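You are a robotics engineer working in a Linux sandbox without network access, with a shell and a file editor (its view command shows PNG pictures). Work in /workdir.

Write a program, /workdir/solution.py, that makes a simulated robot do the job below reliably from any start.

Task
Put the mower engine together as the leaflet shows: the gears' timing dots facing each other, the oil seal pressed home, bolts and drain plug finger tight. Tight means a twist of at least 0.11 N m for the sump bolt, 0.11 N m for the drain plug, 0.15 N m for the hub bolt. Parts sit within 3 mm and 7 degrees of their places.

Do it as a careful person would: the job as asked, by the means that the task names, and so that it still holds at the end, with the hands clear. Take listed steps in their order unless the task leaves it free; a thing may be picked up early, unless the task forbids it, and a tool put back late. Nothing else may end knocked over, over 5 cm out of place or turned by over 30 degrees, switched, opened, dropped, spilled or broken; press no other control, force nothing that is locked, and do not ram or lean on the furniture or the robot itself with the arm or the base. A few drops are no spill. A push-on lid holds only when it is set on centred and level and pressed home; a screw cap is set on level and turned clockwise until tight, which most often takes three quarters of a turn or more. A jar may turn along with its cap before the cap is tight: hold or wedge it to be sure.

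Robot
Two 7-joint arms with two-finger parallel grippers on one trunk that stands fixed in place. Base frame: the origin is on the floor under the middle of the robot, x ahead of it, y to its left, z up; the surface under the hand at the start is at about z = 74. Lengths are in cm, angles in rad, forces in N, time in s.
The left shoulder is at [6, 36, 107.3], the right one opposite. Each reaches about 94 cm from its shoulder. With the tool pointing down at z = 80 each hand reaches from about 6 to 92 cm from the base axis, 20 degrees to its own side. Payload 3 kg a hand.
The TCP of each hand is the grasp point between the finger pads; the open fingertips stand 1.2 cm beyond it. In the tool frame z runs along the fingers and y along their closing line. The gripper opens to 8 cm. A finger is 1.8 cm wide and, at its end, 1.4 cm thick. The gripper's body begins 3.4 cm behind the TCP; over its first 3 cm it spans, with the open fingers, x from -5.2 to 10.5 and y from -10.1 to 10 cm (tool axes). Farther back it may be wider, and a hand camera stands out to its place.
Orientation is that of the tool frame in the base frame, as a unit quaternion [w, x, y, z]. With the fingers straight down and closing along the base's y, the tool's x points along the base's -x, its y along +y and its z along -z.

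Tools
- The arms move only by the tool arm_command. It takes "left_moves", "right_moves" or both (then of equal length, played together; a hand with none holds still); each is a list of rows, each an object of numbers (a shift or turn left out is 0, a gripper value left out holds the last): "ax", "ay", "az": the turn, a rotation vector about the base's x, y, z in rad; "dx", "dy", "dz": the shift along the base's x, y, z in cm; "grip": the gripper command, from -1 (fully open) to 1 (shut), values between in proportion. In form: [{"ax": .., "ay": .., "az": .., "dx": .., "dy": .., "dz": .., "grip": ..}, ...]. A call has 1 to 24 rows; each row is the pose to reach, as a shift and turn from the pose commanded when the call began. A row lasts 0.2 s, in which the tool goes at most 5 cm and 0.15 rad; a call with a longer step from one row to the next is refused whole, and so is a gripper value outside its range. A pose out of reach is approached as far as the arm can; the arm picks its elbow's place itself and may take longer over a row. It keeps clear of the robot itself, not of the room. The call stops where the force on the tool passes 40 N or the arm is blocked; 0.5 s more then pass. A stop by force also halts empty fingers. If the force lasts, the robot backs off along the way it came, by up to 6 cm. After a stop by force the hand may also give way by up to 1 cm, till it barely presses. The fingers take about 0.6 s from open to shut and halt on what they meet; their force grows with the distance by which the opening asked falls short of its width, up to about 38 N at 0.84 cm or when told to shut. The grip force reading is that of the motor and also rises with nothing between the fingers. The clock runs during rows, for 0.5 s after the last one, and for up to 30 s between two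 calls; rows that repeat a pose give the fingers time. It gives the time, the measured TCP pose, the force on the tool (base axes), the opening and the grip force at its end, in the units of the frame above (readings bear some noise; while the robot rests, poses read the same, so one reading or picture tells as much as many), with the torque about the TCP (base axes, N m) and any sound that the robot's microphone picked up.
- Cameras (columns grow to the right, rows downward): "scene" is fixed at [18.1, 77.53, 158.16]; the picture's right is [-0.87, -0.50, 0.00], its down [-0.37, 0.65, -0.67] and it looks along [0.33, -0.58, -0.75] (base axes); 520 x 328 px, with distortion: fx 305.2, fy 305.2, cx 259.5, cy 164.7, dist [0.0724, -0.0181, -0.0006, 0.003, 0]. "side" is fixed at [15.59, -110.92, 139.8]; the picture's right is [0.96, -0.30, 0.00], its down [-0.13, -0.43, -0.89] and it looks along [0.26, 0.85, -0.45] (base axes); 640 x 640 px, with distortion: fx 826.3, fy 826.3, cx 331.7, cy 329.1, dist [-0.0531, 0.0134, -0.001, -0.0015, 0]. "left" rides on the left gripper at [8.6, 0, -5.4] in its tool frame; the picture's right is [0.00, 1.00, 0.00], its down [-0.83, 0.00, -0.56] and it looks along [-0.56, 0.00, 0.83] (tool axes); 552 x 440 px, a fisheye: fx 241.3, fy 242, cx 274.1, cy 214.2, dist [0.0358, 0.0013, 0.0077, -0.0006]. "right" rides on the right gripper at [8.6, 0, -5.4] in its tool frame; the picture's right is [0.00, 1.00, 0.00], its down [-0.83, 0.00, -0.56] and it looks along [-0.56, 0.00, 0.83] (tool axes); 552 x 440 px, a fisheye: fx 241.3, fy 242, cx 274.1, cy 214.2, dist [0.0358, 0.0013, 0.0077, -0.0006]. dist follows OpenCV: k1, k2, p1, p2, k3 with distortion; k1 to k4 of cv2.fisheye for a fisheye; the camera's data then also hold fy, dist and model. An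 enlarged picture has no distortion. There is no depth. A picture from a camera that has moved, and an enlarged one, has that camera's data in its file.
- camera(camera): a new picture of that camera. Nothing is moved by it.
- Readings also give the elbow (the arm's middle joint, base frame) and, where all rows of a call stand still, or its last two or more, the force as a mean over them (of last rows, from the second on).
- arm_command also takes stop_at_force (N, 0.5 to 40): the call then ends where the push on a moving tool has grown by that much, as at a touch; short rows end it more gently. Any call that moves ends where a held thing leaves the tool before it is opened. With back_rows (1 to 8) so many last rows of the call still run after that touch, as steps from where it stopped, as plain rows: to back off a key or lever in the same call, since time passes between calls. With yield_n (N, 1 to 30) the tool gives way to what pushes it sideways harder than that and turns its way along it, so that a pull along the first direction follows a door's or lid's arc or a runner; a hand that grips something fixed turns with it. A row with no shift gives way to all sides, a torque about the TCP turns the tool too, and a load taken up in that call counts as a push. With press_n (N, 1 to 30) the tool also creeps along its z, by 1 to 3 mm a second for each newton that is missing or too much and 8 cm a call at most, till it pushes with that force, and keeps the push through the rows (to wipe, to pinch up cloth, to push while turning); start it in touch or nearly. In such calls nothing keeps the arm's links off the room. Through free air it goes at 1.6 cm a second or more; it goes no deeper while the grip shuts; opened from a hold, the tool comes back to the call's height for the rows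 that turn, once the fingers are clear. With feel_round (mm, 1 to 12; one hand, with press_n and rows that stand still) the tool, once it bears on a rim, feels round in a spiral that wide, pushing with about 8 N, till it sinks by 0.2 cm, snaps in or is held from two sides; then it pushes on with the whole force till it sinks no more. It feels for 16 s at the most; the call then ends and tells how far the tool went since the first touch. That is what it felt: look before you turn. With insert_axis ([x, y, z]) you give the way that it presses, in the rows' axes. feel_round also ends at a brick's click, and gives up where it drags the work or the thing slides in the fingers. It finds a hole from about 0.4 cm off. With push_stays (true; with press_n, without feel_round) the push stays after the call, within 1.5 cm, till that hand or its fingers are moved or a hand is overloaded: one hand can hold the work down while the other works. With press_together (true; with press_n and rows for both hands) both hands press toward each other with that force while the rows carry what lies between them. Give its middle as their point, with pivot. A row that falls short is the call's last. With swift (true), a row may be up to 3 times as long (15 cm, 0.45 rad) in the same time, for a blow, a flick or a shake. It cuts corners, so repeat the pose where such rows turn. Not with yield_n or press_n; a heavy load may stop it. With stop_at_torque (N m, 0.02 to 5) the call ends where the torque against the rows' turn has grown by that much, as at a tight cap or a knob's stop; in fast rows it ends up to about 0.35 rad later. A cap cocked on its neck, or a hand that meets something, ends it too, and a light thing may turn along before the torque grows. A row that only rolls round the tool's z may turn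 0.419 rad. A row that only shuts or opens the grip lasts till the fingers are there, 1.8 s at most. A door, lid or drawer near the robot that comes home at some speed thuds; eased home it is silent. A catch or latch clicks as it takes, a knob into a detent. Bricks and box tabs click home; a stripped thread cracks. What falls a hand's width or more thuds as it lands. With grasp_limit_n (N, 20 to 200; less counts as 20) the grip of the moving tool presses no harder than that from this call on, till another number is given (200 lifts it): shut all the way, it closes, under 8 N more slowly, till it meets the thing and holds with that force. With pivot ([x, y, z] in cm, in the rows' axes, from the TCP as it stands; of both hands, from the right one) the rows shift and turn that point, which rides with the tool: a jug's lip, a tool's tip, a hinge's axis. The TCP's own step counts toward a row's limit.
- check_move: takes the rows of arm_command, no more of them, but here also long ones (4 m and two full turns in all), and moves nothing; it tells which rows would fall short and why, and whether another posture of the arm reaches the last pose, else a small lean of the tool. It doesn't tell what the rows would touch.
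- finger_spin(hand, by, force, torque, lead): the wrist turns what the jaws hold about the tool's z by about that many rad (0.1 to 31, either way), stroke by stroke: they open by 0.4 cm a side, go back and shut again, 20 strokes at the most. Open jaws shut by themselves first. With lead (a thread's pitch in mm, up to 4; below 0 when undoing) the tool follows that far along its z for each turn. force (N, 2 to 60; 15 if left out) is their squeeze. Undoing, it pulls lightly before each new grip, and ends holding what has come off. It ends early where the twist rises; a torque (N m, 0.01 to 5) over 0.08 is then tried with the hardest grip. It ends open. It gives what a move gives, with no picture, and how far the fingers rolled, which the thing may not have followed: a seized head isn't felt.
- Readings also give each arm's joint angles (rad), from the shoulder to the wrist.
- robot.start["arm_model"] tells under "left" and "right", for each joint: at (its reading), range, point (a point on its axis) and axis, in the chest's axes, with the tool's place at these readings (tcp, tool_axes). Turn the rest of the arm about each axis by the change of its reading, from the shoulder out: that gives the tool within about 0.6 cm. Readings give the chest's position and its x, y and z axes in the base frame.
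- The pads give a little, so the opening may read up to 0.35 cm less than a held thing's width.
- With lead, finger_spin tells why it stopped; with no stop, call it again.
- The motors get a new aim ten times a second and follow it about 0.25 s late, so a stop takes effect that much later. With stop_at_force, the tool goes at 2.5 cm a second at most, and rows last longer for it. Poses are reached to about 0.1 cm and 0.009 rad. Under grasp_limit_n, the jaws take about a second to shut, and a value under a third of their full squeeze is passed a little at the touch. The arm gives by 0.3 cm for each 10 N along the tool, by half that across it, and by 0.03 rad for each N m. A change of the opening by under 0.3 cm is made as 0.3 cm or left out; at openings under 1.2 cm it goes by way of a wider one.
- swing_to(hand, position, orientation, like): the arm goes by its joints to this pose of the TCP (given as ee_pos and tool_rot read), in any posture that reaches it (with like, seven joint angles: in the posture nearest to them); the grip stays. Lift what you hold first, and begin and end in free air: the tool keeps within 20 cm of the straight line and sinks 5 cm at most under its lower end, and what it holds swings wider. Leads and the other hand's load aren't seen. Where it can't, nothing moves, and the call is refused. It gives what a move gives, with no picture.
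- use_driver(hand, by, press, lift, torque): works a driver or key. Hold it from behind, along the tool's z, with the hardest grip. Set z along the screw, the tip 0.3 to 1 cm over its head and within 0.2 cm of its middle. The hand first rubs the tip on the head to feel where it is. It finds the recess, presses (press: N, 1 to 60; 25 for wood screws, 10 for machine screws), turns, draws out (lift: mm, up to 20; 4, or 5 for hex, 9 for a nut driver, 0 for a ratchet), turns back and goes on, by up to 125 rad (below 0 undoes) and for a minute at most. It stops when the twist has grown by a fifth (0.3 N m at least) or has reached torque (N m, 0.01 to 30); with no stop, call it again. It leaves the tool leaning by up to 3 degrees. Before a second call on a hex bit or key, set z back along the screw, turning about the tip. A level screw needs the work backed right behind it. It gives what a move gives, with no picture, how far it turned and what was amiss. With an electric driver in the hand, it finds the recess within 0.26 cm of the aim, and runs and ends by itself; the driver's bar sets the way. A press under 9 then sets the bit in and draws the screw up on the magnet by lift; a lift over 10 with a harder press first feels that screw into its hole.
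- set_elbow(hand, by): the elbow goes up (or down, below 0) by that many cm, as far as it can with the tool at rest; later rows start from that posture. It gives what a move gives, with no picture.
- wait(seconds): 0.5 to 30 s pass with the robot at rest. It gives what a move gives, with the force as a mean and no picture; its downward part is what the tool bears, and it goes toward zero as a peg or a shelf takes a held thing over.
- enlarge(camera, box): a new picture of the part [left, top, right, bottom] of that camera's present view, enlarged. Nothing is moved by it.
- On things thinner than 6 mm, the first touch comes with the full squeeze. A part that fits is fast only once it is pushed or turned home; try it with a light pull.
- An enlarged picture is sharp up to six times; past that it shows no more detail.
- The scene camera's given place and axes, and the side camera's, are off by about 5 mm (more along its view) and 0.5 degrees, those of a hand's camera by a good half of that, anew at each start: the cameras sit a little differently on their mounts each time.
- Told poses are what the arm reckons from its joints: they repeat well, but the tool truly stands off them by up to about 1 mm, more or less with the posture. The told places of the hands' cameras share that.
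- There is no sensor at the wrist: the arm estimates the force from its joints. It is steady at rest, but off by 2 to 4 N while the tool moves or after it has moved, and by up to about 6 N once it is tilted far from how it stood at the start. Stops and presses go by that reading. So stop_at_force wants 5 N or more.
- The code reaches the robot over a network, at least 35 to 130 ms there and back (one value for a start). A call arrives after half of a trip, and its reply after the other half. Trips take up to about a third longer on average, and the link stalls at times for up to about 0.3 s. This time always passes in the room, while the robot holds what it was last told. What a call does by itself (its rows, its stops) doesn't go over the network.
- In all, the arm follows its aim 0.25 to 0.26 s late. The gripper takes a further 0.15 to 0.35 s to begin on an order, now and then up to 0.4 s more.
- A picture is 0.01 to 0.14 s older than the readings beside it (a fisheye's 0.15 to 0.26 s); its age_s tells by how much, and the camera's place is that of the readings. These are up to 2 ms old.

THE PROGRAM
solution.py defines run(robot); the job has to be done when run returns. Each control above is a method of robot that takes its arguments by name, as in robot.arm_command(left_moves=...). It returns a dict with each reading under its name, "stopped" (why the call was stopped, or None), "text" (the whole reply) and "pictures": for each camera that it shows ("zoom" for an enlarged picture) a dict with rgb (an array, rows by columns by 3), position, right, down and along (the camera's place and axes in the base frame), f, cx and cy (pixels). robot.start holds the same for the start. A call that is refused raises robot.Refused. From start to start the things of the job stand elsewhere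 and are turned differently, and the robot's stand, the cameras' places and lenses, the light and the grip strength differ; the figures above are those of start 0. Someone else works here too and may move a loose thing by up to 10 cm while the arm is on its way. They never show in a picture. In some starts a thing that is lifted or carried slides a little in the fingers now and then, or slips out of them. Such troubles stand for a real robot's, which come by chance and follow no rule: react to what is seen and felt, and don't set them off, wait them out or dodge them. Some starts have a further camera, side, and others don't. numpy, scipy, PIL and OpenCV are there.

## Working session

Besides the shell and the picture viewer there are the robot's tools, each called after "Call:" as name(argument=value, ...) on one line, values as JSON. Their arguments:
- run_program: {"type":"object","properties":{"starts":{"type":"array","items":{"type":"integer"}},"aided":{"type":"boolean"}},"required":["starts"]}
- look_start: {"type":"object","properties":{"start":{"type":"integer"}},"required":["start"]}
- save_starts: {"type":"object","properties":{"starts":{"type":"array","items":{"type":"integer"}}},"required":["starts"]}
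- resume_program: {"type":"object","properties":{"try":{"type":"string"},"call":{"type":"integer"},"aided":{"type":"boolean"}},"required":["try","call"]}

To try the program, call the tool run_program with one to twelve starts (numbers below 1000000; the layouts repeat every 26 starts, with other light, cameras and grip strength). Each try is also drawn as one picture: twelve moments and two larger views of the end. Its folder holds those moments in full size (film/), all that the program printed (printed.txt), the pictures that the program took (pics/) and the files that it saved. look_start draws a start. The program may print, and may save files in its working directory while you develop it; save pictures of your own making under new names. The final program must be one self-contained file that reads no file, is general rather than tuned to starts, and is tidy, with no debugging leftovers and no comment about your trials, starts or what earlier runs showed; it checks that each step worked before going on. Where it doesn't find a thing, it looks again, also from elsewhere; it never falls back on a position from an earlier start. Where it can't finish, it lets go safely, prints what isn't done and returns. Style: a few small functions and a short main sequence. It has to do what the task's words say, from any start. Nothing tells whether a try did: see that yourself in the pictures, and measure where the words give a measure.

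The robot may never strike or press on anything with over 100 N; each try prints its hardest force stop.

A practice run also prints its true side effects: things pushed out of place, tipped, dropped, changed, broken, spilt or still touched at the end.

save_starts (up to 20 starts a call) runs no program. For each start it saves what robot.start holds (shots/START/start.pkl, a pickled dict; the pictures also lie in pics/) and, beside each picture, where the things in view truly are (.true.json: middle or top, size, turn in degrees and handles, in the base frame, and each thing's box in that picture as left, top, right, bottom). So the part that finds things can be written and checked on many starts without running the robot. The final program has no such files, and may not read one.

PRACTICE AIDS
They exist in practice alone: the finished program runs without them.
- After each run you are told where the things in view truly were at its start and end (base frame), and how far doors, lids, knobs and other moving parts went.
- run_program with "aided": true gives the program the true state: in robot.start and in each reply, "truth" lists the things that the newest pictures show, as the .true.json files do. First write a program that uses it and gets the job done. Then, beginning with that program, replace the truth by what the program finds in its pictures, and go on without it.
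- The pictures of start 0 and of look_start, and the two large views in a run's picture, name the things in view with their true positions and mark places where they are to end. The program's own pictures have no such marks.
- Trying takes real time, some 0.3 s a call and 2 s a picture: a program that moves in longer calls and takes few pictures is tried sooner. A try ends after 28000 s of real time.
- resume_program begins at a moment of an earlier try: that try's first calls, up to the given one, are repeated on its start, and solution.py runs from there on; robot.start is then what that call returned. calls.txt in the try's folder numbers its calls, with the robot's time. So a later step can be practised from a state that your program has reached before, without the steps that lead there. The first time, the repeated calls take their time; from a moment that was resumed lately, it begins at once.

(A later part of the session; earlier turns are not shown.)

```bash
cd /workdir && grep -n "^>> \(approach\|nudge\|shift\)\|Trouble\|EXAMINE" runs/050_start59/log.txt | cut -c1-220; n=$(grep -n "^>> nudge" runs/050_start59/log.txt | head -1 | cut -d: -f1); sed -n "$n,+62p" runs/050_start59/log.txt | sed -E 's/ M\[[^]]*\]//; s/ q \[[^]]*\]//' | cut -c1-230
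```

```text
4:>> approach 84 t219 cover@[-5.2, 35.7, 2.6] left cost 4.0 w4.36 o5.260000000000001 to [0.0, 0.0, 8.1]/0
43:>> approach 116 t287 sump bolt@[-14.1, 4.0, 0.6]/84 left cost 3.3 w0.769999991707599 o1.669999991707599 to [-8.0, -4.9, 9.5]/0
82:>> approach 142 t341 sump bolt@[-12.5, -6.1, 0.7]/84 left cost 4.9 wNone o5.75 to [-7.8, 24.8, 0.4]/84
97:>> shift 151 t361 sump bolt@[-12.5, -6.0, 0.7]/83 left cost 4.9 wNone o5.75 to [-7.8, 24.8, 0.4]/84
122:>> approach 166 t404 sump bolt@[-10.0, 25.9, 0.6]/84 right cost 2.5 w0.769999991707599 o1.669999991707599 to [4.3, -4.8, 9.5]/0
163:>> approach 194 t472 sump bolt@[18.3, -20.3, 0.7]/84 right cost 2.3 wNone o1.25 to [-12.5, 25.3, 0.4]/84
178:>> shift 203 t491 sump bolt@[18.4, -20.3, 0.6]/83 right cost 2.3 wNone o1.25 to [-12.5, 25.3, 0.4]/84
204:>> approach 219 t543 sump bolt@[-10.1, 26.0, 0.7]/83 left cost 2.6 w0.769999991707599 o1.669999991707599 to [4.5, 9.0, 9.5]/0
249:>> approach 251 t608 sump bolt@[8.9, 5.5, 0.7]/83 left cost 13.9 wNone oshut on the head of a sump bolt to [10.3, 6.2, 0.4]/83
260:Trouble: the hand met something on its way down.
299:EXAMINE 307 sump bolt@[8.8, 5.5, 0.7]/83 -> sump bolt@[8.9, 5.3, 0.6]/84 score 0.53 halo 0.06 
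303:>> approach 307 t781 sump bolt@[8.9, 5.3, 0.6]/84 left cost 16.6 wNone oshut on the head of a sump bolt to [9.4, 5.8, 0.4]/84
315:Trouble: the hand met something on its way down.
353:EXAMINE 362 sump bolt@[8.8, 5.4, 0.6]/84 -> sump bolt@[8.9, 5.6, 0.9]/93 score 0.63 halo 0.08 
357:>> approach 362 t950 sump bolt@[8.9, 5.6, 0.9]/93 left cost 13.4 wNone oshut on the head of a sump bolt to [6.8, 9.4, 1.0]/93
372:>> nudge 370 t991 sump bolt@[8.9, 5.5, 0.8]/93 left cost 13.4 wNone oshut on the head of a sump bolt to [6.8, 9.4, 1.0]/93
373:>> approach 370 t991 sump bolt@[-8.0, -4.9, 10.3] left cost 2.1 w1.25 o2.15 to [-8.0, -4.9, 9.5]/0
425:EXAMINE 414 sump bolt@[9.2, 8.0, 0.8]/93 -> sump bolt@[9.2, 8.6, 1.0]/94 score 0.72 halo 0.03 
426:>> approach 414 t1087 sump bolt@[9.2, 8.6, 1.0]/94 left cost 6.9 wNone oshut on the head of a sump bolt to [7.7, 12.7, 1.1]/94
441:>> nudge 423 t1130 sump bolt@[9.2, 8.6, 0.9]/93 left cost 6.9 wNone oshut on the head of a sump bolt to [7.7, 12.7, 1.1]/94
442:>> approach 423 t1130 sump bolt@[-8.0, -4.9, 10.3] left cost 3.3 w1.25 o2.15 to [-8.0, -4.9, 9.5]/0
497:EXAMINE 471 sump bolt@[9.9, 11.0, 0.9]/93 -> sump bolt@[9.4, 11.6, 0.8]/92 score 0.64 halo 0.05 
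498:>> approach 471 t1232 sump bolt@[9.4, 11.6, 0.8]/92 left cost 9.1 wNone o2.25 to [-8.6, 30.6, 1.0]/92
513:>> shift 480 t1254 sump bolt@[9.5, 11.6, 0.9]/91 left cost 9.1 wNone o2.25 to [-8.6, 30.6, 1.0]/92
537:>> approach 494 t1288 sump bolt@[-6.3, 30.0, 0.7]/84 left cost 6.1 w0.769999991707599 o1.669999991707599 to [-6.3, 7.9, 9.9]/0
>> nudge 370 t991 sump bolt@[8.9, 5.5, 0.8]/93 left cost 13.4 wNone oshut on the head of a sump bolt to [6.8, 9.4, 1.0]/93
>> approach 370 t991 sump bolt@[-8.0, -4.9, 10.3] left cost 2.1 w1.25 o2.15 to [-8.0, -4.9, 9.5]/0
   371 t995 arm_c l 10x[0.0, 0.0, 24.54, 0.0, 0.0, 0.0]  -> [9.4, 6.52, 27.53] side 159 tilt 24.2 F[2.0, 2.3, -1.6] o7.99 g0.1 w2 left hand out of reach, approached as far as the arm can: row 9 (row 9: the arm is stretched; short 
   372 t998 swing l   -> [-8.0, -5.02, 34.13] side -154 tilt 0.4 F[1.2, 0.6, -1.1] o7.99 g0.0 dq 0.00 w1
   373 t998 arm_c l 2x[0.0, 0.0, 0.0, 0.0, 0.0, 0.0] g8.0  -> [-7.99, -5.01, 34.1] side -154 tilt 0.3 F[1.2, -0.3, -1.5] o7.99 g0.0 w0
   374 t1000 arm_c l 5x[0.0, 0.0, -9.52, 0.0, 0.0, 0.0]  -> [-8.01, -5.01, 24.53] side -154 tilt 0.3 F[3.1, 0.2, 0.0] o7.99 g0.0 w1
  fit_0375_106_sumpbolt share 0.86 at [-8.033 -4.86   7.689] yaw -3.4 axis [0. 0. 1.] moved [-0.014  0.057 -0.009] turned [0.    0.    0.103]
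   376 t1002 arm_c l 4x[-0.01, 0.07, -7.51, 0.0, 0.0, 0.0]  -> [-8.05, -4.9, 17.03] side -154 tilt 0.3 F[2.1, -0.2, 0.5] o7.99 g0.0 w1
  fit_0377_107_sumpbolt share 0.70 at [-8.025 -4.804  7.722] yaw -2.7 axis [0. 0. 1.] moved [-0.021 -0.003  0.033] turned [ 0.     0.    -0.995]
>> pick 377 t1002 sump bolt@[-8.0, -4.8, 10.3] left cost 2.1 w1.25 o2.15 to [-8.0, -4.9, 9.5]/0
   378 t1004 arm_c l 2x[0.0, 0.0, 0.0, 0.0, 0.0, 0.0] g2.1  -> [-8.05, -4.9, 17.03] side -154 tilt 0.3 F[2.1, -0.1, 0.6] o2.14 g0.1 w1
   379 t1006 arm_c l 9x[0.01, 0.04, -3.48, 0.0, 0.0, 0.01] {'stop_at_force': 10.0} -> [-8.06, -4.89, 13.55] side -153 tilt 0.2 F[1.3, 0.2, 0.9] o2.14 g0.0 w1
   380 t1007 arm_c l 2x[0.0, 0.0, 0.0, 0.0, 0.0, 0.0] g0.0 {'grasp_limit_n': 200} -> [-8.04, -4.91, 13.55] side -153 tilt 0.2 F[2.4, -1.8, 1.1] o1.18 g35.1 w1
   381 t1012 arm_c l 12x[0.0, 0.0, 9.63, 0.0, 0.0, 0.0] {'stop_at_force': 30} -> [-8.05, -4.85, 23.19] side -153 tilt 0.2 F[1.7, 1.1, -0.6] o1.18 g35.0 w3
   382 t1017 arm_c l 9x[6.53, 1.96, 2.71, -0.12, 0.06, -0.29] {'stop_at_force': 16} -> [-1.54, -2.92, 25.87] side -169 tilt 7.6 F[0.7, -1.7, -1.0] o1.18 g35.0 w2
   383 t1021 arm_c l 9x[5.99, 3.82, 0.0, -0.16, 0.0, -0.27] {'stop_at_force': 16} -> [4.52, 0.88, 25.92] side 174 tilt 15.6 F[3.0, -0.4, -1.7] o1.18 g35.0 w2
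   384 t1025 arm_c l 9x[5.09, 5.67, -4.87, -0.19, -0.07, -0.24] {'stop_at_force': 16} -> [9.53, 6.56, 20.99] side 159 tilt 24.3 F[2.8, -0.6, -1.6] o1.18 g34.7 w3
  fit_0385_108_sumpbolt share 0.92 at [ 8.758  4.441 15.704] yaw -48.5 axis [0.14  0.386 0.912] moved [0.013 0.04  0.035] turned [0.014 0.038 0.091]
  fit_0385_109_sumpbolt share 0.94 at [ 8.751  4.416 15.689] yaw -49.0 axis [0.148 0.39  0.909] moved [0.005 0.016 0.02 ] turned [-0.343  0.326 -0.465]
  fit_0385_110_sumpbolt share 0.94 at [ 8.75   4.419 15.692] yaw -46.7 axis [0.148 0.39  0.909] moved [0.005 0.019 0.023] turned [-0.836 -1.086 -3.701]
   386 t1032 arm_c l 16x[-0.01, -0.03, -13.08, -0.0, -0.0, -0.0] {'stop_at_force': 10.0} -> [9.57, 6.55, 7.95] side 159 tilt 24.2 F[2.4, 2.1, -1.0] o1.18 g35.2 w4
  fit_0387_111_sumpbolt share 0.54 at [8.751 4.46  2.635] yaw -54.0 axis [0.14  0.384 0.913] moved [-0.049  0.019 -0.025] turned [0.046 0.127 0.302]
  fit_0387_112_sumpbolt share 0.53 at [8.79  4.432 2.637] yaw -53.7 axis [0.132 0.389 0.912] moved [-0.01  -0.009 -0.023] turned [-0.177 -0.215  0.58 ]
  fit_0387_113_sumpbolt share 0.32 at [6.355 5.879 3.69 ] yaw -53.4 axis [0.647 0.116 0.753] moved [0.003 0.024 0.031] turned [ 0.035  0.297 -0.086]
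   388 t1035 arm_c l 4x[0.04, -0.02, -1.99, 0.01, 0.04, 0.09] {'stop_at_force': 10.0} -> [9.58, 6.53, 5.94] side 164 tilt 24.4 F[2.5, 1.3, -0.2] o1.18 g35.9 w2
   389 t1038 arm_c l 11x[0.38, 3.32, 0.02, 0.0, -0.0, -0.0] {'stop_at_force': 10.0} -> [10.04, 9.83, 5.98] side 164 tilt 24.6 F[2.8, 1.4, -1.3] o1.18 g35.0 w2
   390 t1039 arm_c l 3x[-0.02, -0.3, 0.29, -0.0, 0.0, 0.0]  -> [9.98, 9.54, 6.26] side 164 tilt 24.6 F[2.4, 1.3, -1.4] o1.18 g35.1 w1
>> insert 390 t1039 left cost 2.1 w1.25 o2.15 to [-8.0, -4.9, 9.5]/0
   391 t1045 arm_c l 15x[0.0, 0.0, 12.33, 0.0, 0.0, 0.0] {'stop_at_force': 30} -> [10.0, 9.56, 18.59] side 164 tilt 24.6 F[2.1, 0.1, -3.2] o1.18 g34.8 w4
   392 t1050 arm_c l 14x[-3.43, -4.38, 7.19, 0.02, -0.2, -0.54] {'stop_at_force': 16} -> [6.61, 5.14, 25.79] side 133 tilt 19.5 F[1.9, -0.8, -2.2] o1.18 g35.1 w3
   393 t1053 arm_c l 14x[-3.57, -3.51, 0.07, 0.02, -0.16, -0.55] {'stop_at_force': 16} -> [3.0, 1.66, 25.89] side 100 tilt 14.0 F[4.0, -0.3, -1.9] o1.18 g34.9 w2
   394 t1057 arm_c l 14x[-3.65, -2.82, 0.01, 0.02, -0.13, -0.56] {'stop_at_force': 16} -> [-0.64, -1.19, 25.85] side 67 tilt 8.8 F[3.3, 0.8, -1.2] o1.18 g35.1 w2
   395 t1060 arm_c l 14x[-3.67, -2.19, 0.0, 0.03, -0.09, -0.56] {'stop_at_force': 16} -> [-4.3, -3.38, 25.87] side 35 tilt 4.3 F[2.0, 1.0, -0.2] o1.18 g35.1 w2
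   396 t1064 arm_c l 14x[-3.67, -1.64, -7.04, 0.04, -0.06, -0.56] {'stop_at_force': 16} -> [-8.01, -5.03, 18.8] side 2 tilt 0.4 F[1.8, -1.0, -0.7] o1.18 g35.5 w3
   397 t1066 arm_c l 4x[0.0, 0.0, -1.13, 0.0, -0.0, -0.0] {'stop_at_force': 10.0} -> [-7.98, -5.02, 17.68] side 2 tilt 0.4 F[3.1, 1.5, 0.3] o1.18 g34.6 w1
  fit_0398_114_sumpbolt share 0.89 at [-7.841 -4.936 11.829] yaw 151.5 axis [ 0.002 -0.001  1.   ] moved [ 0.084 -0.022  0.061] turned [-0.002  0.001 -1.052]
  fit_0398_115_sumpbolt share 0.91 at [-7.878 -4.929 11.746] yaw 152.4 axis [-0.008 -0.005  1.   ] moved [ 0.047 -0.015 -0.021] turned [ 0.233 -0.562 -0.085]
  fit_0398_116_sumpbolt share 0.93 at [-7.93  -4.929 11.664] yaw 148.5 axis [-0.014 -0.006  1.   ] moved [ 0.095 -0.011 -0.054] turned [ 0.286 -0.953  2.014]
  fit_0400_117_cover share 0.79 at [0.01  0.06  8.076] yaw 0.1 axis [0. 0. 1.] moved [ 0.01   0.06  -0.044] turned [0. 0. 0.]
   401 t1068 arm_c l 3x[-0.17, 0.07, -0.38, 0.0, 0.0, 0.0] {'stop_at_force': 16} -> [-8.18, -4.95, 17.36] side 2 tilt 0.4 F[2.3, 0.5, -1.1] o1.18 g34.8 w1
   402 t1071 arm_c l 11x[0.0, 0.0, -2.0, 0.0, -0.0, -0.0] {'stop_at_force': 10} -> [-8.18, -5.0, 15.33] side 2 tilt 0.3 F[2.0, 1.2, -0.5] o1.18 g35.1 w3
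   403 t1072 arm_c l 2x[0.0, 0.0, 0.0, 0.0, 0.0, 0.0] g2.5  -> [-8.18, -5.01, 15.34] side 2 tilt 0.3 F[1.9, 1.1, -0.2] o2.48 g0.0 w2
   404 t1074 arm_c l 8x[-0.02, -0.07, 2.55, 0.0, 0.0, -0.0]  -> [-8.17, -4.99, 17.92] side 2 tilt 0.3 F[2.2, 1.6, -0.1] o2.48 g0.1 w1
>> gauge 404 t1074  sump bolt@[-8.0, -4.9, 10.3] 3.28
  fit_0406_118_cover share 0.74 at [0.048 0.065 8.035] yaw 0.1 axis [0. 0. 1.] moved [-0.032 -0.015  0.035] turned [0. 0. 0.]
  fit_0406_119_sumpbolt share 0.79 at [-8.049 -4.854  7.657] yaw -23.0 axis [0. 0. 1.] moved [ 0.002 -0.002  0.022] turned [0.    0.    0.925]
GAUGE sump bolt 0.02 z 7.74 share 0.79
   407 t1077 arm_c l 8x[0.0, 0.0, 16.17, 0.0, 0.0, 0.0]  -> [-8.22, -5.01, 34.04] side 2 tilt 0.4 F[3.2, 0.3, -0.4] o2.48 g0.1 w1
   408 t1079 swing l   -> [-4.35, -3.23, 34.08] side 0 tilt 14.9 F[1.5, -0.7, -0.7] o2.48 g0.1 dq 0.00 w1
   409 t1081 arm_c l 5x[0.15, -0.12, -7.0, 0.0, 0.0, 0.0] g8.0  -> [-4.24, -3.35, 27.08] side 0 tilt 14.9 F[1.4, -1.4, -0.9] o7.97 g0.0 w1
   411 t1083 arm_c l 6x[0.0, 0.0, 6.97, 0.0, 0.0, 0.0]  -> [-4.25, -3.29, 34.06] side 0 tilt 14.9 F[1.5, -1.3, -1.6] o7.97 g0.0 w1
   412 t1085 swing l   -> [7.07, 16.69, 34.08] side 30 tilt 15.0 F[1.9, -0.4, 0.3] o7.97 g0.1 dq 0.01 w1
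   413 t1087 arm_c l 5x[2.64, -1.01, -7.0, 0.0, 0.0, 0.0] g8.0  -> [9.72, 15.74, 27.09] side 30 tilt 15.0 F[1.5, 0.0, 0.2] o7.97 g0.2 w1
EXAMINE 414 sump bolt@[9.2, 8.0, 0.8]/93 -> sump bolt@[9.2, 8.6, 1.0]/94 score 0.72 halo 0.03 
>> approach 414 t1087 sump bolt@[9.2, 8.6, 1.0]/94 left cost 6.9 wNone oshut on the head of a sump bolt to [7.7, 12.7, 1.1]/94
   415 t1119 arm_c l 6x[0.0, 0.0, 6.95, 0.0, 0.0, 0.0]  -> [9.72, 15.74, 34.04] side 30 tilt 15.0 F[2.0, -0.5, -0.5] o7.97 g0.1 w11
   416 t1123 swing l   -> [5.5, 11.44, 34.05] side 163 tilt 21.2 F[3.2, 0.7, -1.3] o7.97 g0.1 dq 0.02 w2
   417 t1124 arm_c l 2x[0.0, 0.0, 0.0, 0.0, 0.0, 0.0] g8.0  -> [5.52, 11.44, 34.08] side 163 tilt 21.1 F[3.8, -1.0, -0.7] o7.97 g0.1 w0
   419 t1126 arm_c l 7x[4.53, -2.13, -16.9, 0.0, 0.0, 0.0]  -> [10.02, 9.25, 17.12] side 163 tilt 21.1 F[3.8, 1.2, -2.7] o7.97 g0.0 w1
  fit_0420_121_sumpbolt share 0.89 at [6.656 9.086 1.012] yaw -107.0 axis [ 0.983 -0.179 -0.045] moved [-0.027  0.024 -0.13 ] turned [-3.46  -0.474 -0.149]
  fit_0420_122_sumpbolt share 0.71 at [6.629 8.957 0.361] yaw -78.7 axis [ 0.983 -0.146  0.113] moved [-0.065 -0.103  0.002] turned [ 0.477 -0.084  1.565]
  fit_0420_123_sumpbolt share 0.89 at [6.658 9.084 1.003] yaw -106.8 axis [ 0.983 -0.179 -0.045] moved [-0.025  0.022 -0.105] turned [-3.583 -0.497 -0.135]
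  fit_0420_124_sumpbolt share 0.71 at [6.629 8.957 0.361] yaw -78.7 axis [ 0.983 -0.146  0.113] moved [-0.065 -0.103  0.002] turned [ 0.477 -0.084  1.565]
```

```bash
cd /workdir && ls && ls runs | tail -15 && wc -l src/*.py
```

```text
dev
pics
runs
shots
solution.py
src
start0
048_start20
048_start21
048_start22
048_start23
048_start24
048_start25
048_start43
049_start39
049_start40
049_start41
049_start42
049_start44
049_start45
049_start59
050_start59
   274 src/a_geometry.py
    81 src/b_models.py
   198 src/c_vision.py
   218 src/d_arms.py
   506 src/e_planning.py
   223 src/f_handling.py
   127 src/g_survey.py
   359 src/h_recognise.py
   344 src/i_steps.py
    44 src/z_main.py
  2374 total
```

```bash
cd /workdir && cat src/i_steps.py src/z_main.py
```

```text
# ---------------------------------------------------------------------------------------- steps

Thread = collections.namedtuple('Thread', 'home pitch tight')
THREADS = {'sump bolt': Thread(6.99, .125, .11), 'drain plug': Thread(10.385, .15, .11), 'hub bolt': Thread(16.5, .15, .15)}
ATTEMPTS = 10
PROBES = [(0, 0), (0, 0), (1, 0), (-1, 0), (0, 1), (0, -1), (2, 0), (-2, 0)]  # steps along and across the finger pads


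def approach(scene, thing, plan):
    """Bring the open hand just above its grasp, looking on the way; returns whether the plan still holds."""
    hand, before, views, scene.trail = plan.hand, Thing(thing.kind, thing.frame), [], thing.middle
    fly(scene, hand, thing.frame @ plan.grasp, plan.fetch_joints)
    hand.grip(8)
    if not scene.just_seen:
        check_bench(scene, hand.look(ring(thing.place, 18)))
    for height, span in ((11, 1.2), (3.5, .3)):
        tool = thing.frame @ plan.grasp
        lower(scene, hand, raised(tool, max(height, headroom(scene, hand, tool, .4))))
        views.append(hand.look(thing.corners(span + .4)))
        if shows(scene, thing, views[-1]) is None:
            continue
        if locate(scene, thing, views, span) < .4 or (shows(scene, thing, views[-1]) or 0) < .3:
            raise Trouble(f'the {thing.kind} is not where it was')
        if thing.kind in DOTS:
            read_dot(scene, thing, views)
        crowd = hand_crowding(scene.blocks(thing), (thing.frame @ plan.grasp)[None], plan.opening)[0]
        if norm(rotation_between(before.frame, thing.frame)) > .3 or norm(thing.middle - before.middle) > 1.5:
            return False
        if crowd == np.inf and norm(thing.corners(0) - before.corners(0), axis=1).max() > .15:
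            return False
    return True


def reach_down(scene, thing, plan):
    scene.just_seen = False
    plan.hand.grip(plan.opening)
    if plan.hand.creep(thing.frame @ plan.grasp, stride=.5) > .25:
        raise Trouble(f'the fingers did not get down to the {thing.kind}')


def pick(scene, thing, plan):
    """Grip a thing from just above."""
    hand = plan.hand
    reach_down(scene, thing, plan)
    hand.grip(0, grasp_limit_n=20 if thing.kind in SOFT else 200)
    if hand.opening < .15 or plan.width and not plan.width - .45 < hand.opening < plan.width + .35:
        hand.grip(plan.opening)
        raise Trouble(f'the fingers missed the {thing.kind}')
    scene.things.remove(thing)
    hand.load, hand.grasp, hand.origin = thing, inv(thing.frame) @ hand.tool, (thing.frame, hand.reading('joint angles'))


def let_go(scene, hand, frame, opening):
    """Open the fingers and lift them clear of the thing, which should come to rest at frame."""
    hand.load.frame, scene.trail = frame, frame[:3, 3]
    scene.things.append(hand.load)
    hand.load = None
    hand.grip(opening)
    hand.move(raised(hand.tool, 2.5), stride=.5)


def set_down(scene, hand, frame, joints):
    ferry(scene, hand, raised(frame, 2), joints)
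    with contextlib.suppress(Trouble):
        lower(scene, hand, raised(frame @ hand.grasp, 2))
        if tilt_of(frame) < .1:
            regard(scene, hand)
    with contextlib.suppress(Trouble):
        hand.creep(raised(frame @ hand.grasp, .08), stride=.3)
    let_go(scene, hand, frame, hand.opening + 1.5)


def shift(scene, thing, plan):
    """Take a thing up, set it down elsewhere and see how it has come to rest."""
    turning = abs(tilt_of(plan.seat) - tilt_of(thing.frame)) > .2
    pick(scene, thing, plan)
    set_down(scene, plan.hand, plan.seat, plan.seat_joints)
    plan.hand.move(raised(plan.hand.tool, 7), grip=8)
    views = [plan.hand.look(thing.corners(3))]
    locate(scene, thing, views, 2, math.pi if thing.lying else .3)
    if (locate(scene, thing, views, .4) < .5 or turning) and not examine(scene, thing):
        raise Trouble(f'the {thing.kind} is not where it was put')


def borrow_prod(scene, thing, plan):
    """Draw a bolt that stands loose in its hole and set its tip beside a thing; returns the plan to put it back."""
    hand, loans = plan.hand, [(scene.plan(bolt, bolt.frame, plan.hand), bolt) for bolt in scene.unfastened('sump bolt')]
    loan, bolt = min(loans, key=lambda option: option[0].cost if option[0] else np.inf)
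    if not (loan and any(approach(scene, bolt, loan) for _ in range(2))):
        raise Trouble('no bolt can be drawn as a prod')
    pick(scene, bolt, loan)
    frame, bolt.seated = thing.frame @ plan.grasp @ inv(loan.grasp), False
    ferry(scene, hand, raised(frame, 2), plan.fetch_joints)
    regard(scene, hand)
    lower(scene, hand, raised(frame @ hand.grasp, 2))
    regard(scene, hand)
    lower(scene, hand, frame @ hand.grasp)
    return loan


def nudge(scene, thing, plan):
    """Push a thing along with a fingertip or a prod, or drag it under a fingertip, and see where it has got to."""
    hand, way = plan.hand, (plan.seat - thing.frame)[:3, 3]
    loan = borrow_prod(scene, thing, plan) if plan.opening is PROD else reach_down(scene, thing, plan)
    if way[2] < -.1:
        hand.press(4, 4)
        hand.press(4, 10, way * (1, 1, 0))
    else:
        hand.creep(shifted(hand.tool, way), stride=.4)
    hand.move(shifted(hand.tool, -.3 * unit(way) + .3 * Z))
    thing.frame = shifted(thing.frame, 2.5 * unit(way * (1, 1, 0)))
    if loan:
        put_in(scene, loan)
    if not examine(scene, thing):
        raise Trouble(f'the {thing.kind} is not where it was pushed')


def ways_out(scene, things):
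    """Plans that make one of the things easier to get at, the most direct first; some are None."""
    def hinders(other, thing):
        scene.things.remove(other)
        freed = scene.holds(thing)
        scene.things.append(other)
        return freed and not scene.holds(thing)

    for thing in things:
        senses = [thing.reversed(thing.frame)] * bool(thing.kind in REVERSIBLE and abs(thing.frame[2, 2]) < .3) + [thing.frame]
        for tilt, thing.frame in itertools.product([] if thing.upright or thing.lying else righting_tilts(thing), senses):
            yield thing, scene.plan_shift(thing, tilt), shift
        yield thing, scene.plan_shift(thing), shift
    pairs = sorted(((other, thing) for thing in things for other in scene.loose() if other is not thing),
                   key=lambda pair: norm(pair[0].middle - pair[1].middle) - pair[0].model.radius)
    for other, thing in pairs[:4]:
        if norm(other.middle - thing.middle) - other.model.radius < 11 and hinders(other, thing):
            yield other, scene.plan_shift(other), shift
    for thing in things:
        yield thing, scene.plan_nudge(thing), nudge


def make_way(scene, things):
    for thing, plan, action in ways_out(scene, things):
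        if plan:
            return approach(scene, thing, plan) and action(scene, thing, plan)
    raise Trouble(f'no hand gets at the {things[0].kind}')


def fetch(scene, kind):
    """Take the handiest part of a kind; returns the plan for it."""
    for _ in range(10):
        things, seats = scene.loose(kind), scene.seats(kind)
        if not things:
            raise Trouble(f'the {kind} is not in sight')
        options = [(plan, thing) for thing in things for seat in seats if (plan := scene.plan(thing, seat))]
        if options:
            plan, thing = min(options, key=lambda option: option[0].cost)
            if approach(scene, thing, plan):
                pick(scene, thing, plan)
                return plan
        else:
            make_way(scene, things)
    raise Trouble(f'the {kind} does not keep still')


def insert(scene, plan):
    """Carry the held thing over its seat, line it up and lower it in."""
    hand, thing, fit = plan.hand, plan.hand.load, FITS[plan.hand.load.kind]
    depth = max(0, scene.level + fit.mouth - plan.seat[2, 3])
    ferry(scene, hand, raised(plan.seat, depth + .8), plan.seat_joints)
    goal, wide = plan.seat @ hand.grasp, thing.model.radius > 5
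    for along, across in PROBES:
        lower(scene, hand, raised(goal, depth + .8))
        regard(scene, hand)
        spin = rotation_between(plan.seat, thing.frame)[2] * (fit.spins in (6, 24)) + .012 * along * wide
        side, mouth = hand.tool[:3, 1], (*plan.seat[:2, 3], scene.level + min(fit.mouth, 11))
        probe = (not wide) * ((.12 + .02 * norm(hand.grasp[:3, 3])) * along * np.cross(side, Z) + .12 * across * side)
        goal = shifted(turned(plan.seat, spin * Z, plan.seat[:3, 3]), sight_case(scene, hand, mouth)[0] + probe) @ hand.grasp
        hand.move(raised(goal, depth + .4), 16, .5)
        left = hand.creep(goal, 10, .25)
        if thing.kind == 'dowel' and left > .15:
            hand.press(25)
            hand.press(2, 5)
            left = hand.tool[2, 3] - goal[2, 3]
        if left < max(.15, min(.5, depth - .5)) and norm((hand.tool - goal)[:2, 3]) < .25:
            return
    raise Trouble(f'the {thing.kind} does not go in')


def gauge(scene, hand, thing, most=1.5):
    """Look how a thing sits on the engine, up to most above its frame; returns its frame and the share that fits."""
    offset, views = sight_case(scene, hand, thing.middle + thing.model.height / 4 * Z)
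    views = [view.reddened() if thing.kind in SOFT else view for view in views[int(thing.model.radius < 3):]]
    screens, expected, lean = scene.screens(thing), shifted(thing.frame, offset), .03 * (thing.model.radius > 5)
    frames = [turned(frame, vector, expected[:3, 3]) for frame in thing.rolls(expected)
              for vector in np.unique(lean * grid(range(-3, 4), range(-3, 4), [0]), axis=0)]
    shifts = grid(*[(-.08, 0, .08)] * 2, np.arange(-.8 if thing.kind in THREADED else -.2, most, .1))
    frame = likeliest(thing.model, views, frames, shifts, .1, screens, .01)
    frame, share = refine(thing.model, views, frame, (.05, .05, .2, lean, lean, .1 * (not thing.round)), .15, screens)
    return raised(pose(thing.place, frame[:3, :3]), frame[2, 3] - expected[2, 3]), share


def excess(scene, hand, thing, most=1.5, allowed=math.inf):
    """How far above its frame any part of a thing sits, which is noted; bad news is checked from another side."""
    def above(frame):
        return carry(frame - thing.frame, thing.model.skin(.8))[:, 2].max()

    (frame, share), least = gauge(scene, hand, thing, most), .6 if thing.kind == 'gasket' else .35
    if share < least or above(frame) > allowed:
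        frame, share = max((frame, share - .1), gauge(scene, peek(scene, thing), thing, most), key=lambda fit: fit[1])
    if share < least:
        raise Trouble(f'the {thing.kind} is not seen in its place')
    height, thing.frame = above(frame), frame
    return height


def push(scene, thing, opening):
    """Press on a thing from above with the fingertips; a seal harder and harder, till it snaps in."""
    hand, tool, joints, _ = scene.plan_upright(thing.place + (thing.model.height + 1.2) * Z, opening + .3)
    fly(scene, hand, tool, joints)
    lower(scene, hand, raised(tool, 3.5), opening + 2)
    tool, snaps = shifted(tool, sight_case(scene, hand, thing.place)[0]), hand.snaps
    hand.grip(opening)
    hand.creep(raised(tool, -1.6), 10, .25)
    hand.press(15)
    for extra in (0, .25, .5)[:1 + 2 * (thing.kind == 'seal')]:
        if hand.snaps == snaps:
            hand.press(30)
            hand.send(np.outer([.25, .5, .75, 1, 1, 1], [0, 0, -extra, 0, 0, 0]))
    hand.press(2, 5)
    hand.move(raised(hand.tool, 5), stride=.7)
    hand.grip(6)
    return hand, hand.snaps > snaps


def inspect(scene, hand, thing, most):
    """See that a thing sits in the seat that its frame gives, and the right way round."""
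    kind, seat = thing.kind, thing.frame
    allowed = .6 if kind in FASTENERS else .8 if kind == 'gasket' else .25
    above = excess(scene, hand, thing, most, .8 if kind == 'dowel' else allowed)
    if kind == 'dowel' and above > .05:
        above += excess(scene, push(scene, thing, 0)[0], thing, allowed=allowed - above)
    if above > allowed:
        raise Trouble(f'the {kind} sits {above:.1f} cm too high')
    if kind in DOTS:
        over_dot = carry(seat, 3 * np.array(DOTS[kind].place))
        seen = (read_dot(scene, thing, [hand.look(thing.corners(.5))])
                or read_dot(scene, thing, [vantage(scene, scene.hands, over_dot, thing.corners(1), (0, 15), 27)]))
        if not seen or abs(rotation_between(seat, thing.frame)[2]) > .09:
            raise Trouble(f'the dot on the {kind} does not face the other gear')
    thing.frame, thing.seated = thing.frame if kind in THREADED else seat, True


def put_in(scene, plan):
    """Bring the held part into its seat, let it go and see that it sits there."""
    thing, fit = plan.hand.load, FITS[plan.hand.load.kind]
    seat = min(scene.seats(thing.kind), key=lambda seat: norm((seat - plan.seat)[:3, 3]))
    insert(scene, plan)
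    let_go(scene, plan.hand, seat, fit.width + fit.play)
    inspect(scene, plan.hand, thing, plan.seat[2, 3] - seat[2, 3] + 1.5)


def install(scene, kind):
    """Put one part of a kind in its place, unless it is there already."""
    for thing, seat in itertools.product(scene.loose(kind), scene.seats(kind)):
        if thing.upright and norm((thing.place - seat[:3, 3]) * (2, 2, 1)) < .8:
            found, thing.frame = thing.frame, seat
            with contextlib.suppress(Trouble):
                return inspect(scene, peek(scene, thing), thing, 1.5)
            thing.frame = found
    put_in(scene, fetch(scene, kind))


def press_seal(scene, seal):
    if not push(scene, seal, 2.65)[1]:
        raise Trouble('the seal does not snap in')


def reseat_dowel(scene, dowel):
    """Push a dowel down again if it has come up through the cover."""
    frame, share = gauge(scene, peek(scene, dowel), dowel)
    if share < .35 or frame[2, 3] - dowel.place[2] > .12:
        push(scene, dowel, 0)


def tighten(scene, bolt):
    """Run a bolt in by its head, stroke by stroke, till it is down and has withstood a firm twist more than once."""
    fit, thread = FITS[bolt.kind], THREADS[bolt.kind]
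    home, opening = scene.level + thread.home, fit.width + 1
    hand, tool, joints, sweep = scene.plan_upright(np.r_[bolt.place[:2], home + fit.tips], opening + .1, (120, 100, 60, 40))
    tool = raised(tool, bolt.place[2] - home)
    fly(scene, hand, tool, joints)
    lower(scene, hand, raised(tool, 2.5), opening + .2)
    tool = shifted(tool, sight_case(scene, hand, bolt.place + 3 * Z)[0])
    hand.creep(tool, stride=.5)
    grasp, sink, firm = inv(pose(bolt.place)) @ tool, thread.pitch * round(sweep / rad(60)) / 6, 0
    for stroke in range(1, int((bolt.place[2] - home + .5) * 1.6 / sink)):
        guard = {'stop_at_torque': .2} if bolt.place[2] < home + .2 else {}
        angle = hand.stroke(pose(bolt.place) @ grasp, opening, sweep, **guard)
        if hand.opening < fit.width - .5:
            scene.things.remove(bolt)
            raise Trouble(f'the {bolt.kind} is not in its hole')
        held = angle < sweep - .05 and any(hand.twist(opening, back) > thread.tight + .04 for back in (min(angle, .3), 0, 0))
        firm += held
        bolt.frame = raised(bolt.frame, max(home - bolt.place[2], -sink * angle / sweep))
        if held and firm > 1 or stroke % 8 == 0:
            hand.grip(opening + .2)
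            hand.move(raised(hand.tool, 2), stride=.7)
            frame, share = gauge(scene, hand, bolt, .8)
            bolt.frame = raised(frame, max(0, home - frame[2, 3])) if share > .35 else bolt.frame
            if held and firm > 1 and bolt.place[2] < home + .1 * min(firm, 4):
                return
            hand.creep(raised(hand.tool, (pose(bolt.place) @ grasp)[2, 3] - hand.tool[2, 3]), stride=.5)
    raise Trouble(f'the {bolt.kind} does not get tight')


def withdraw(scene):
    """Put back whatever is held, and lift the hands clear."""
    for hand in scene.hands:
        if hand.load and hand.origin and hand.opening > .15:
            with contextlib.suppress(Trouble):
                set_down(scene, hand, *hand.origin)
        if hand.load and hand.origin and hand.opening > .15:
            hand.creep(raised(hand.tool, scene.level + 1.5 - hand.tool[2, 3]))
        if hand.load:
            let_go(scene, hand, hand.tool @ inv(hand.grasp), hand.opening + 1)
        elif hand.reading('grasp_force') > 8:
            hand.grip(hand.opening + 1.2)
        rise(scene, hand)


def persist(step, scene, *arguments):
    """Do a step; after trouble, look over the bench afresh and try again."""
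    for scene.setbacks in range(ATTEMPTS):
        try:
            if scene.setbacks:
                withdraw(scene)
            if scene.setbacks and scene.bare is not None:
                take_stock(scene)
            return step(scene, *arguments)
        except Trouble as trouble:
            print(f'Trouble: {trouble}.')
            reason = trouble
    raise reason


# ----------------------------------------------------------------------------------------- main

def set_up(scene):
    """Find the engine, correct the cameras by it and find the parts."""
    scene.place_engine(find_case(scene))
    bench, views = calibrate(scene)
    scene.place_engine(bench)
    take_stock(scene, views)


def advance(scene, kind):
    """Do the next thing that the parts of a kind need."""
    if scene.seats(kind):
        install(scene, kind)
    else:
        thing = scene.unfastened(kind)[0]
        (tighten if kind in THREADED else press_seal)(scene, thing)
        thing.fast = True


def assemble(scene, kind):
    scene.task = kind
    while scene.seats(kind) or scene.unfastened(kind):
        persist(advance, scene, kind)
    for dowel in [thing for thing in scene.things if thing.kind == 'dowel' and kind == 'sump bolt']:
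        with contextlib.suppress(Trouble):
            reseat_dowel(scene, dowel)


def run(robot):
    readings = dict(robot.start)
    scene, to_do = Scene([Hand(robot, name, readings) for name in ('left', 'right')]), list(FITS)
    try:
        persist(set_up, scene)
        while to_do:
            assemble(scene, to_do[0])
            to_do.pop(0)
        print('Done: the engine is together.')
    except Trouble as trouble:
        print(f'Not done: {", ".join(to_do)} ({trouble}).')
    with contextlib.suppress(Trouble):
        withdraw(scene)
```

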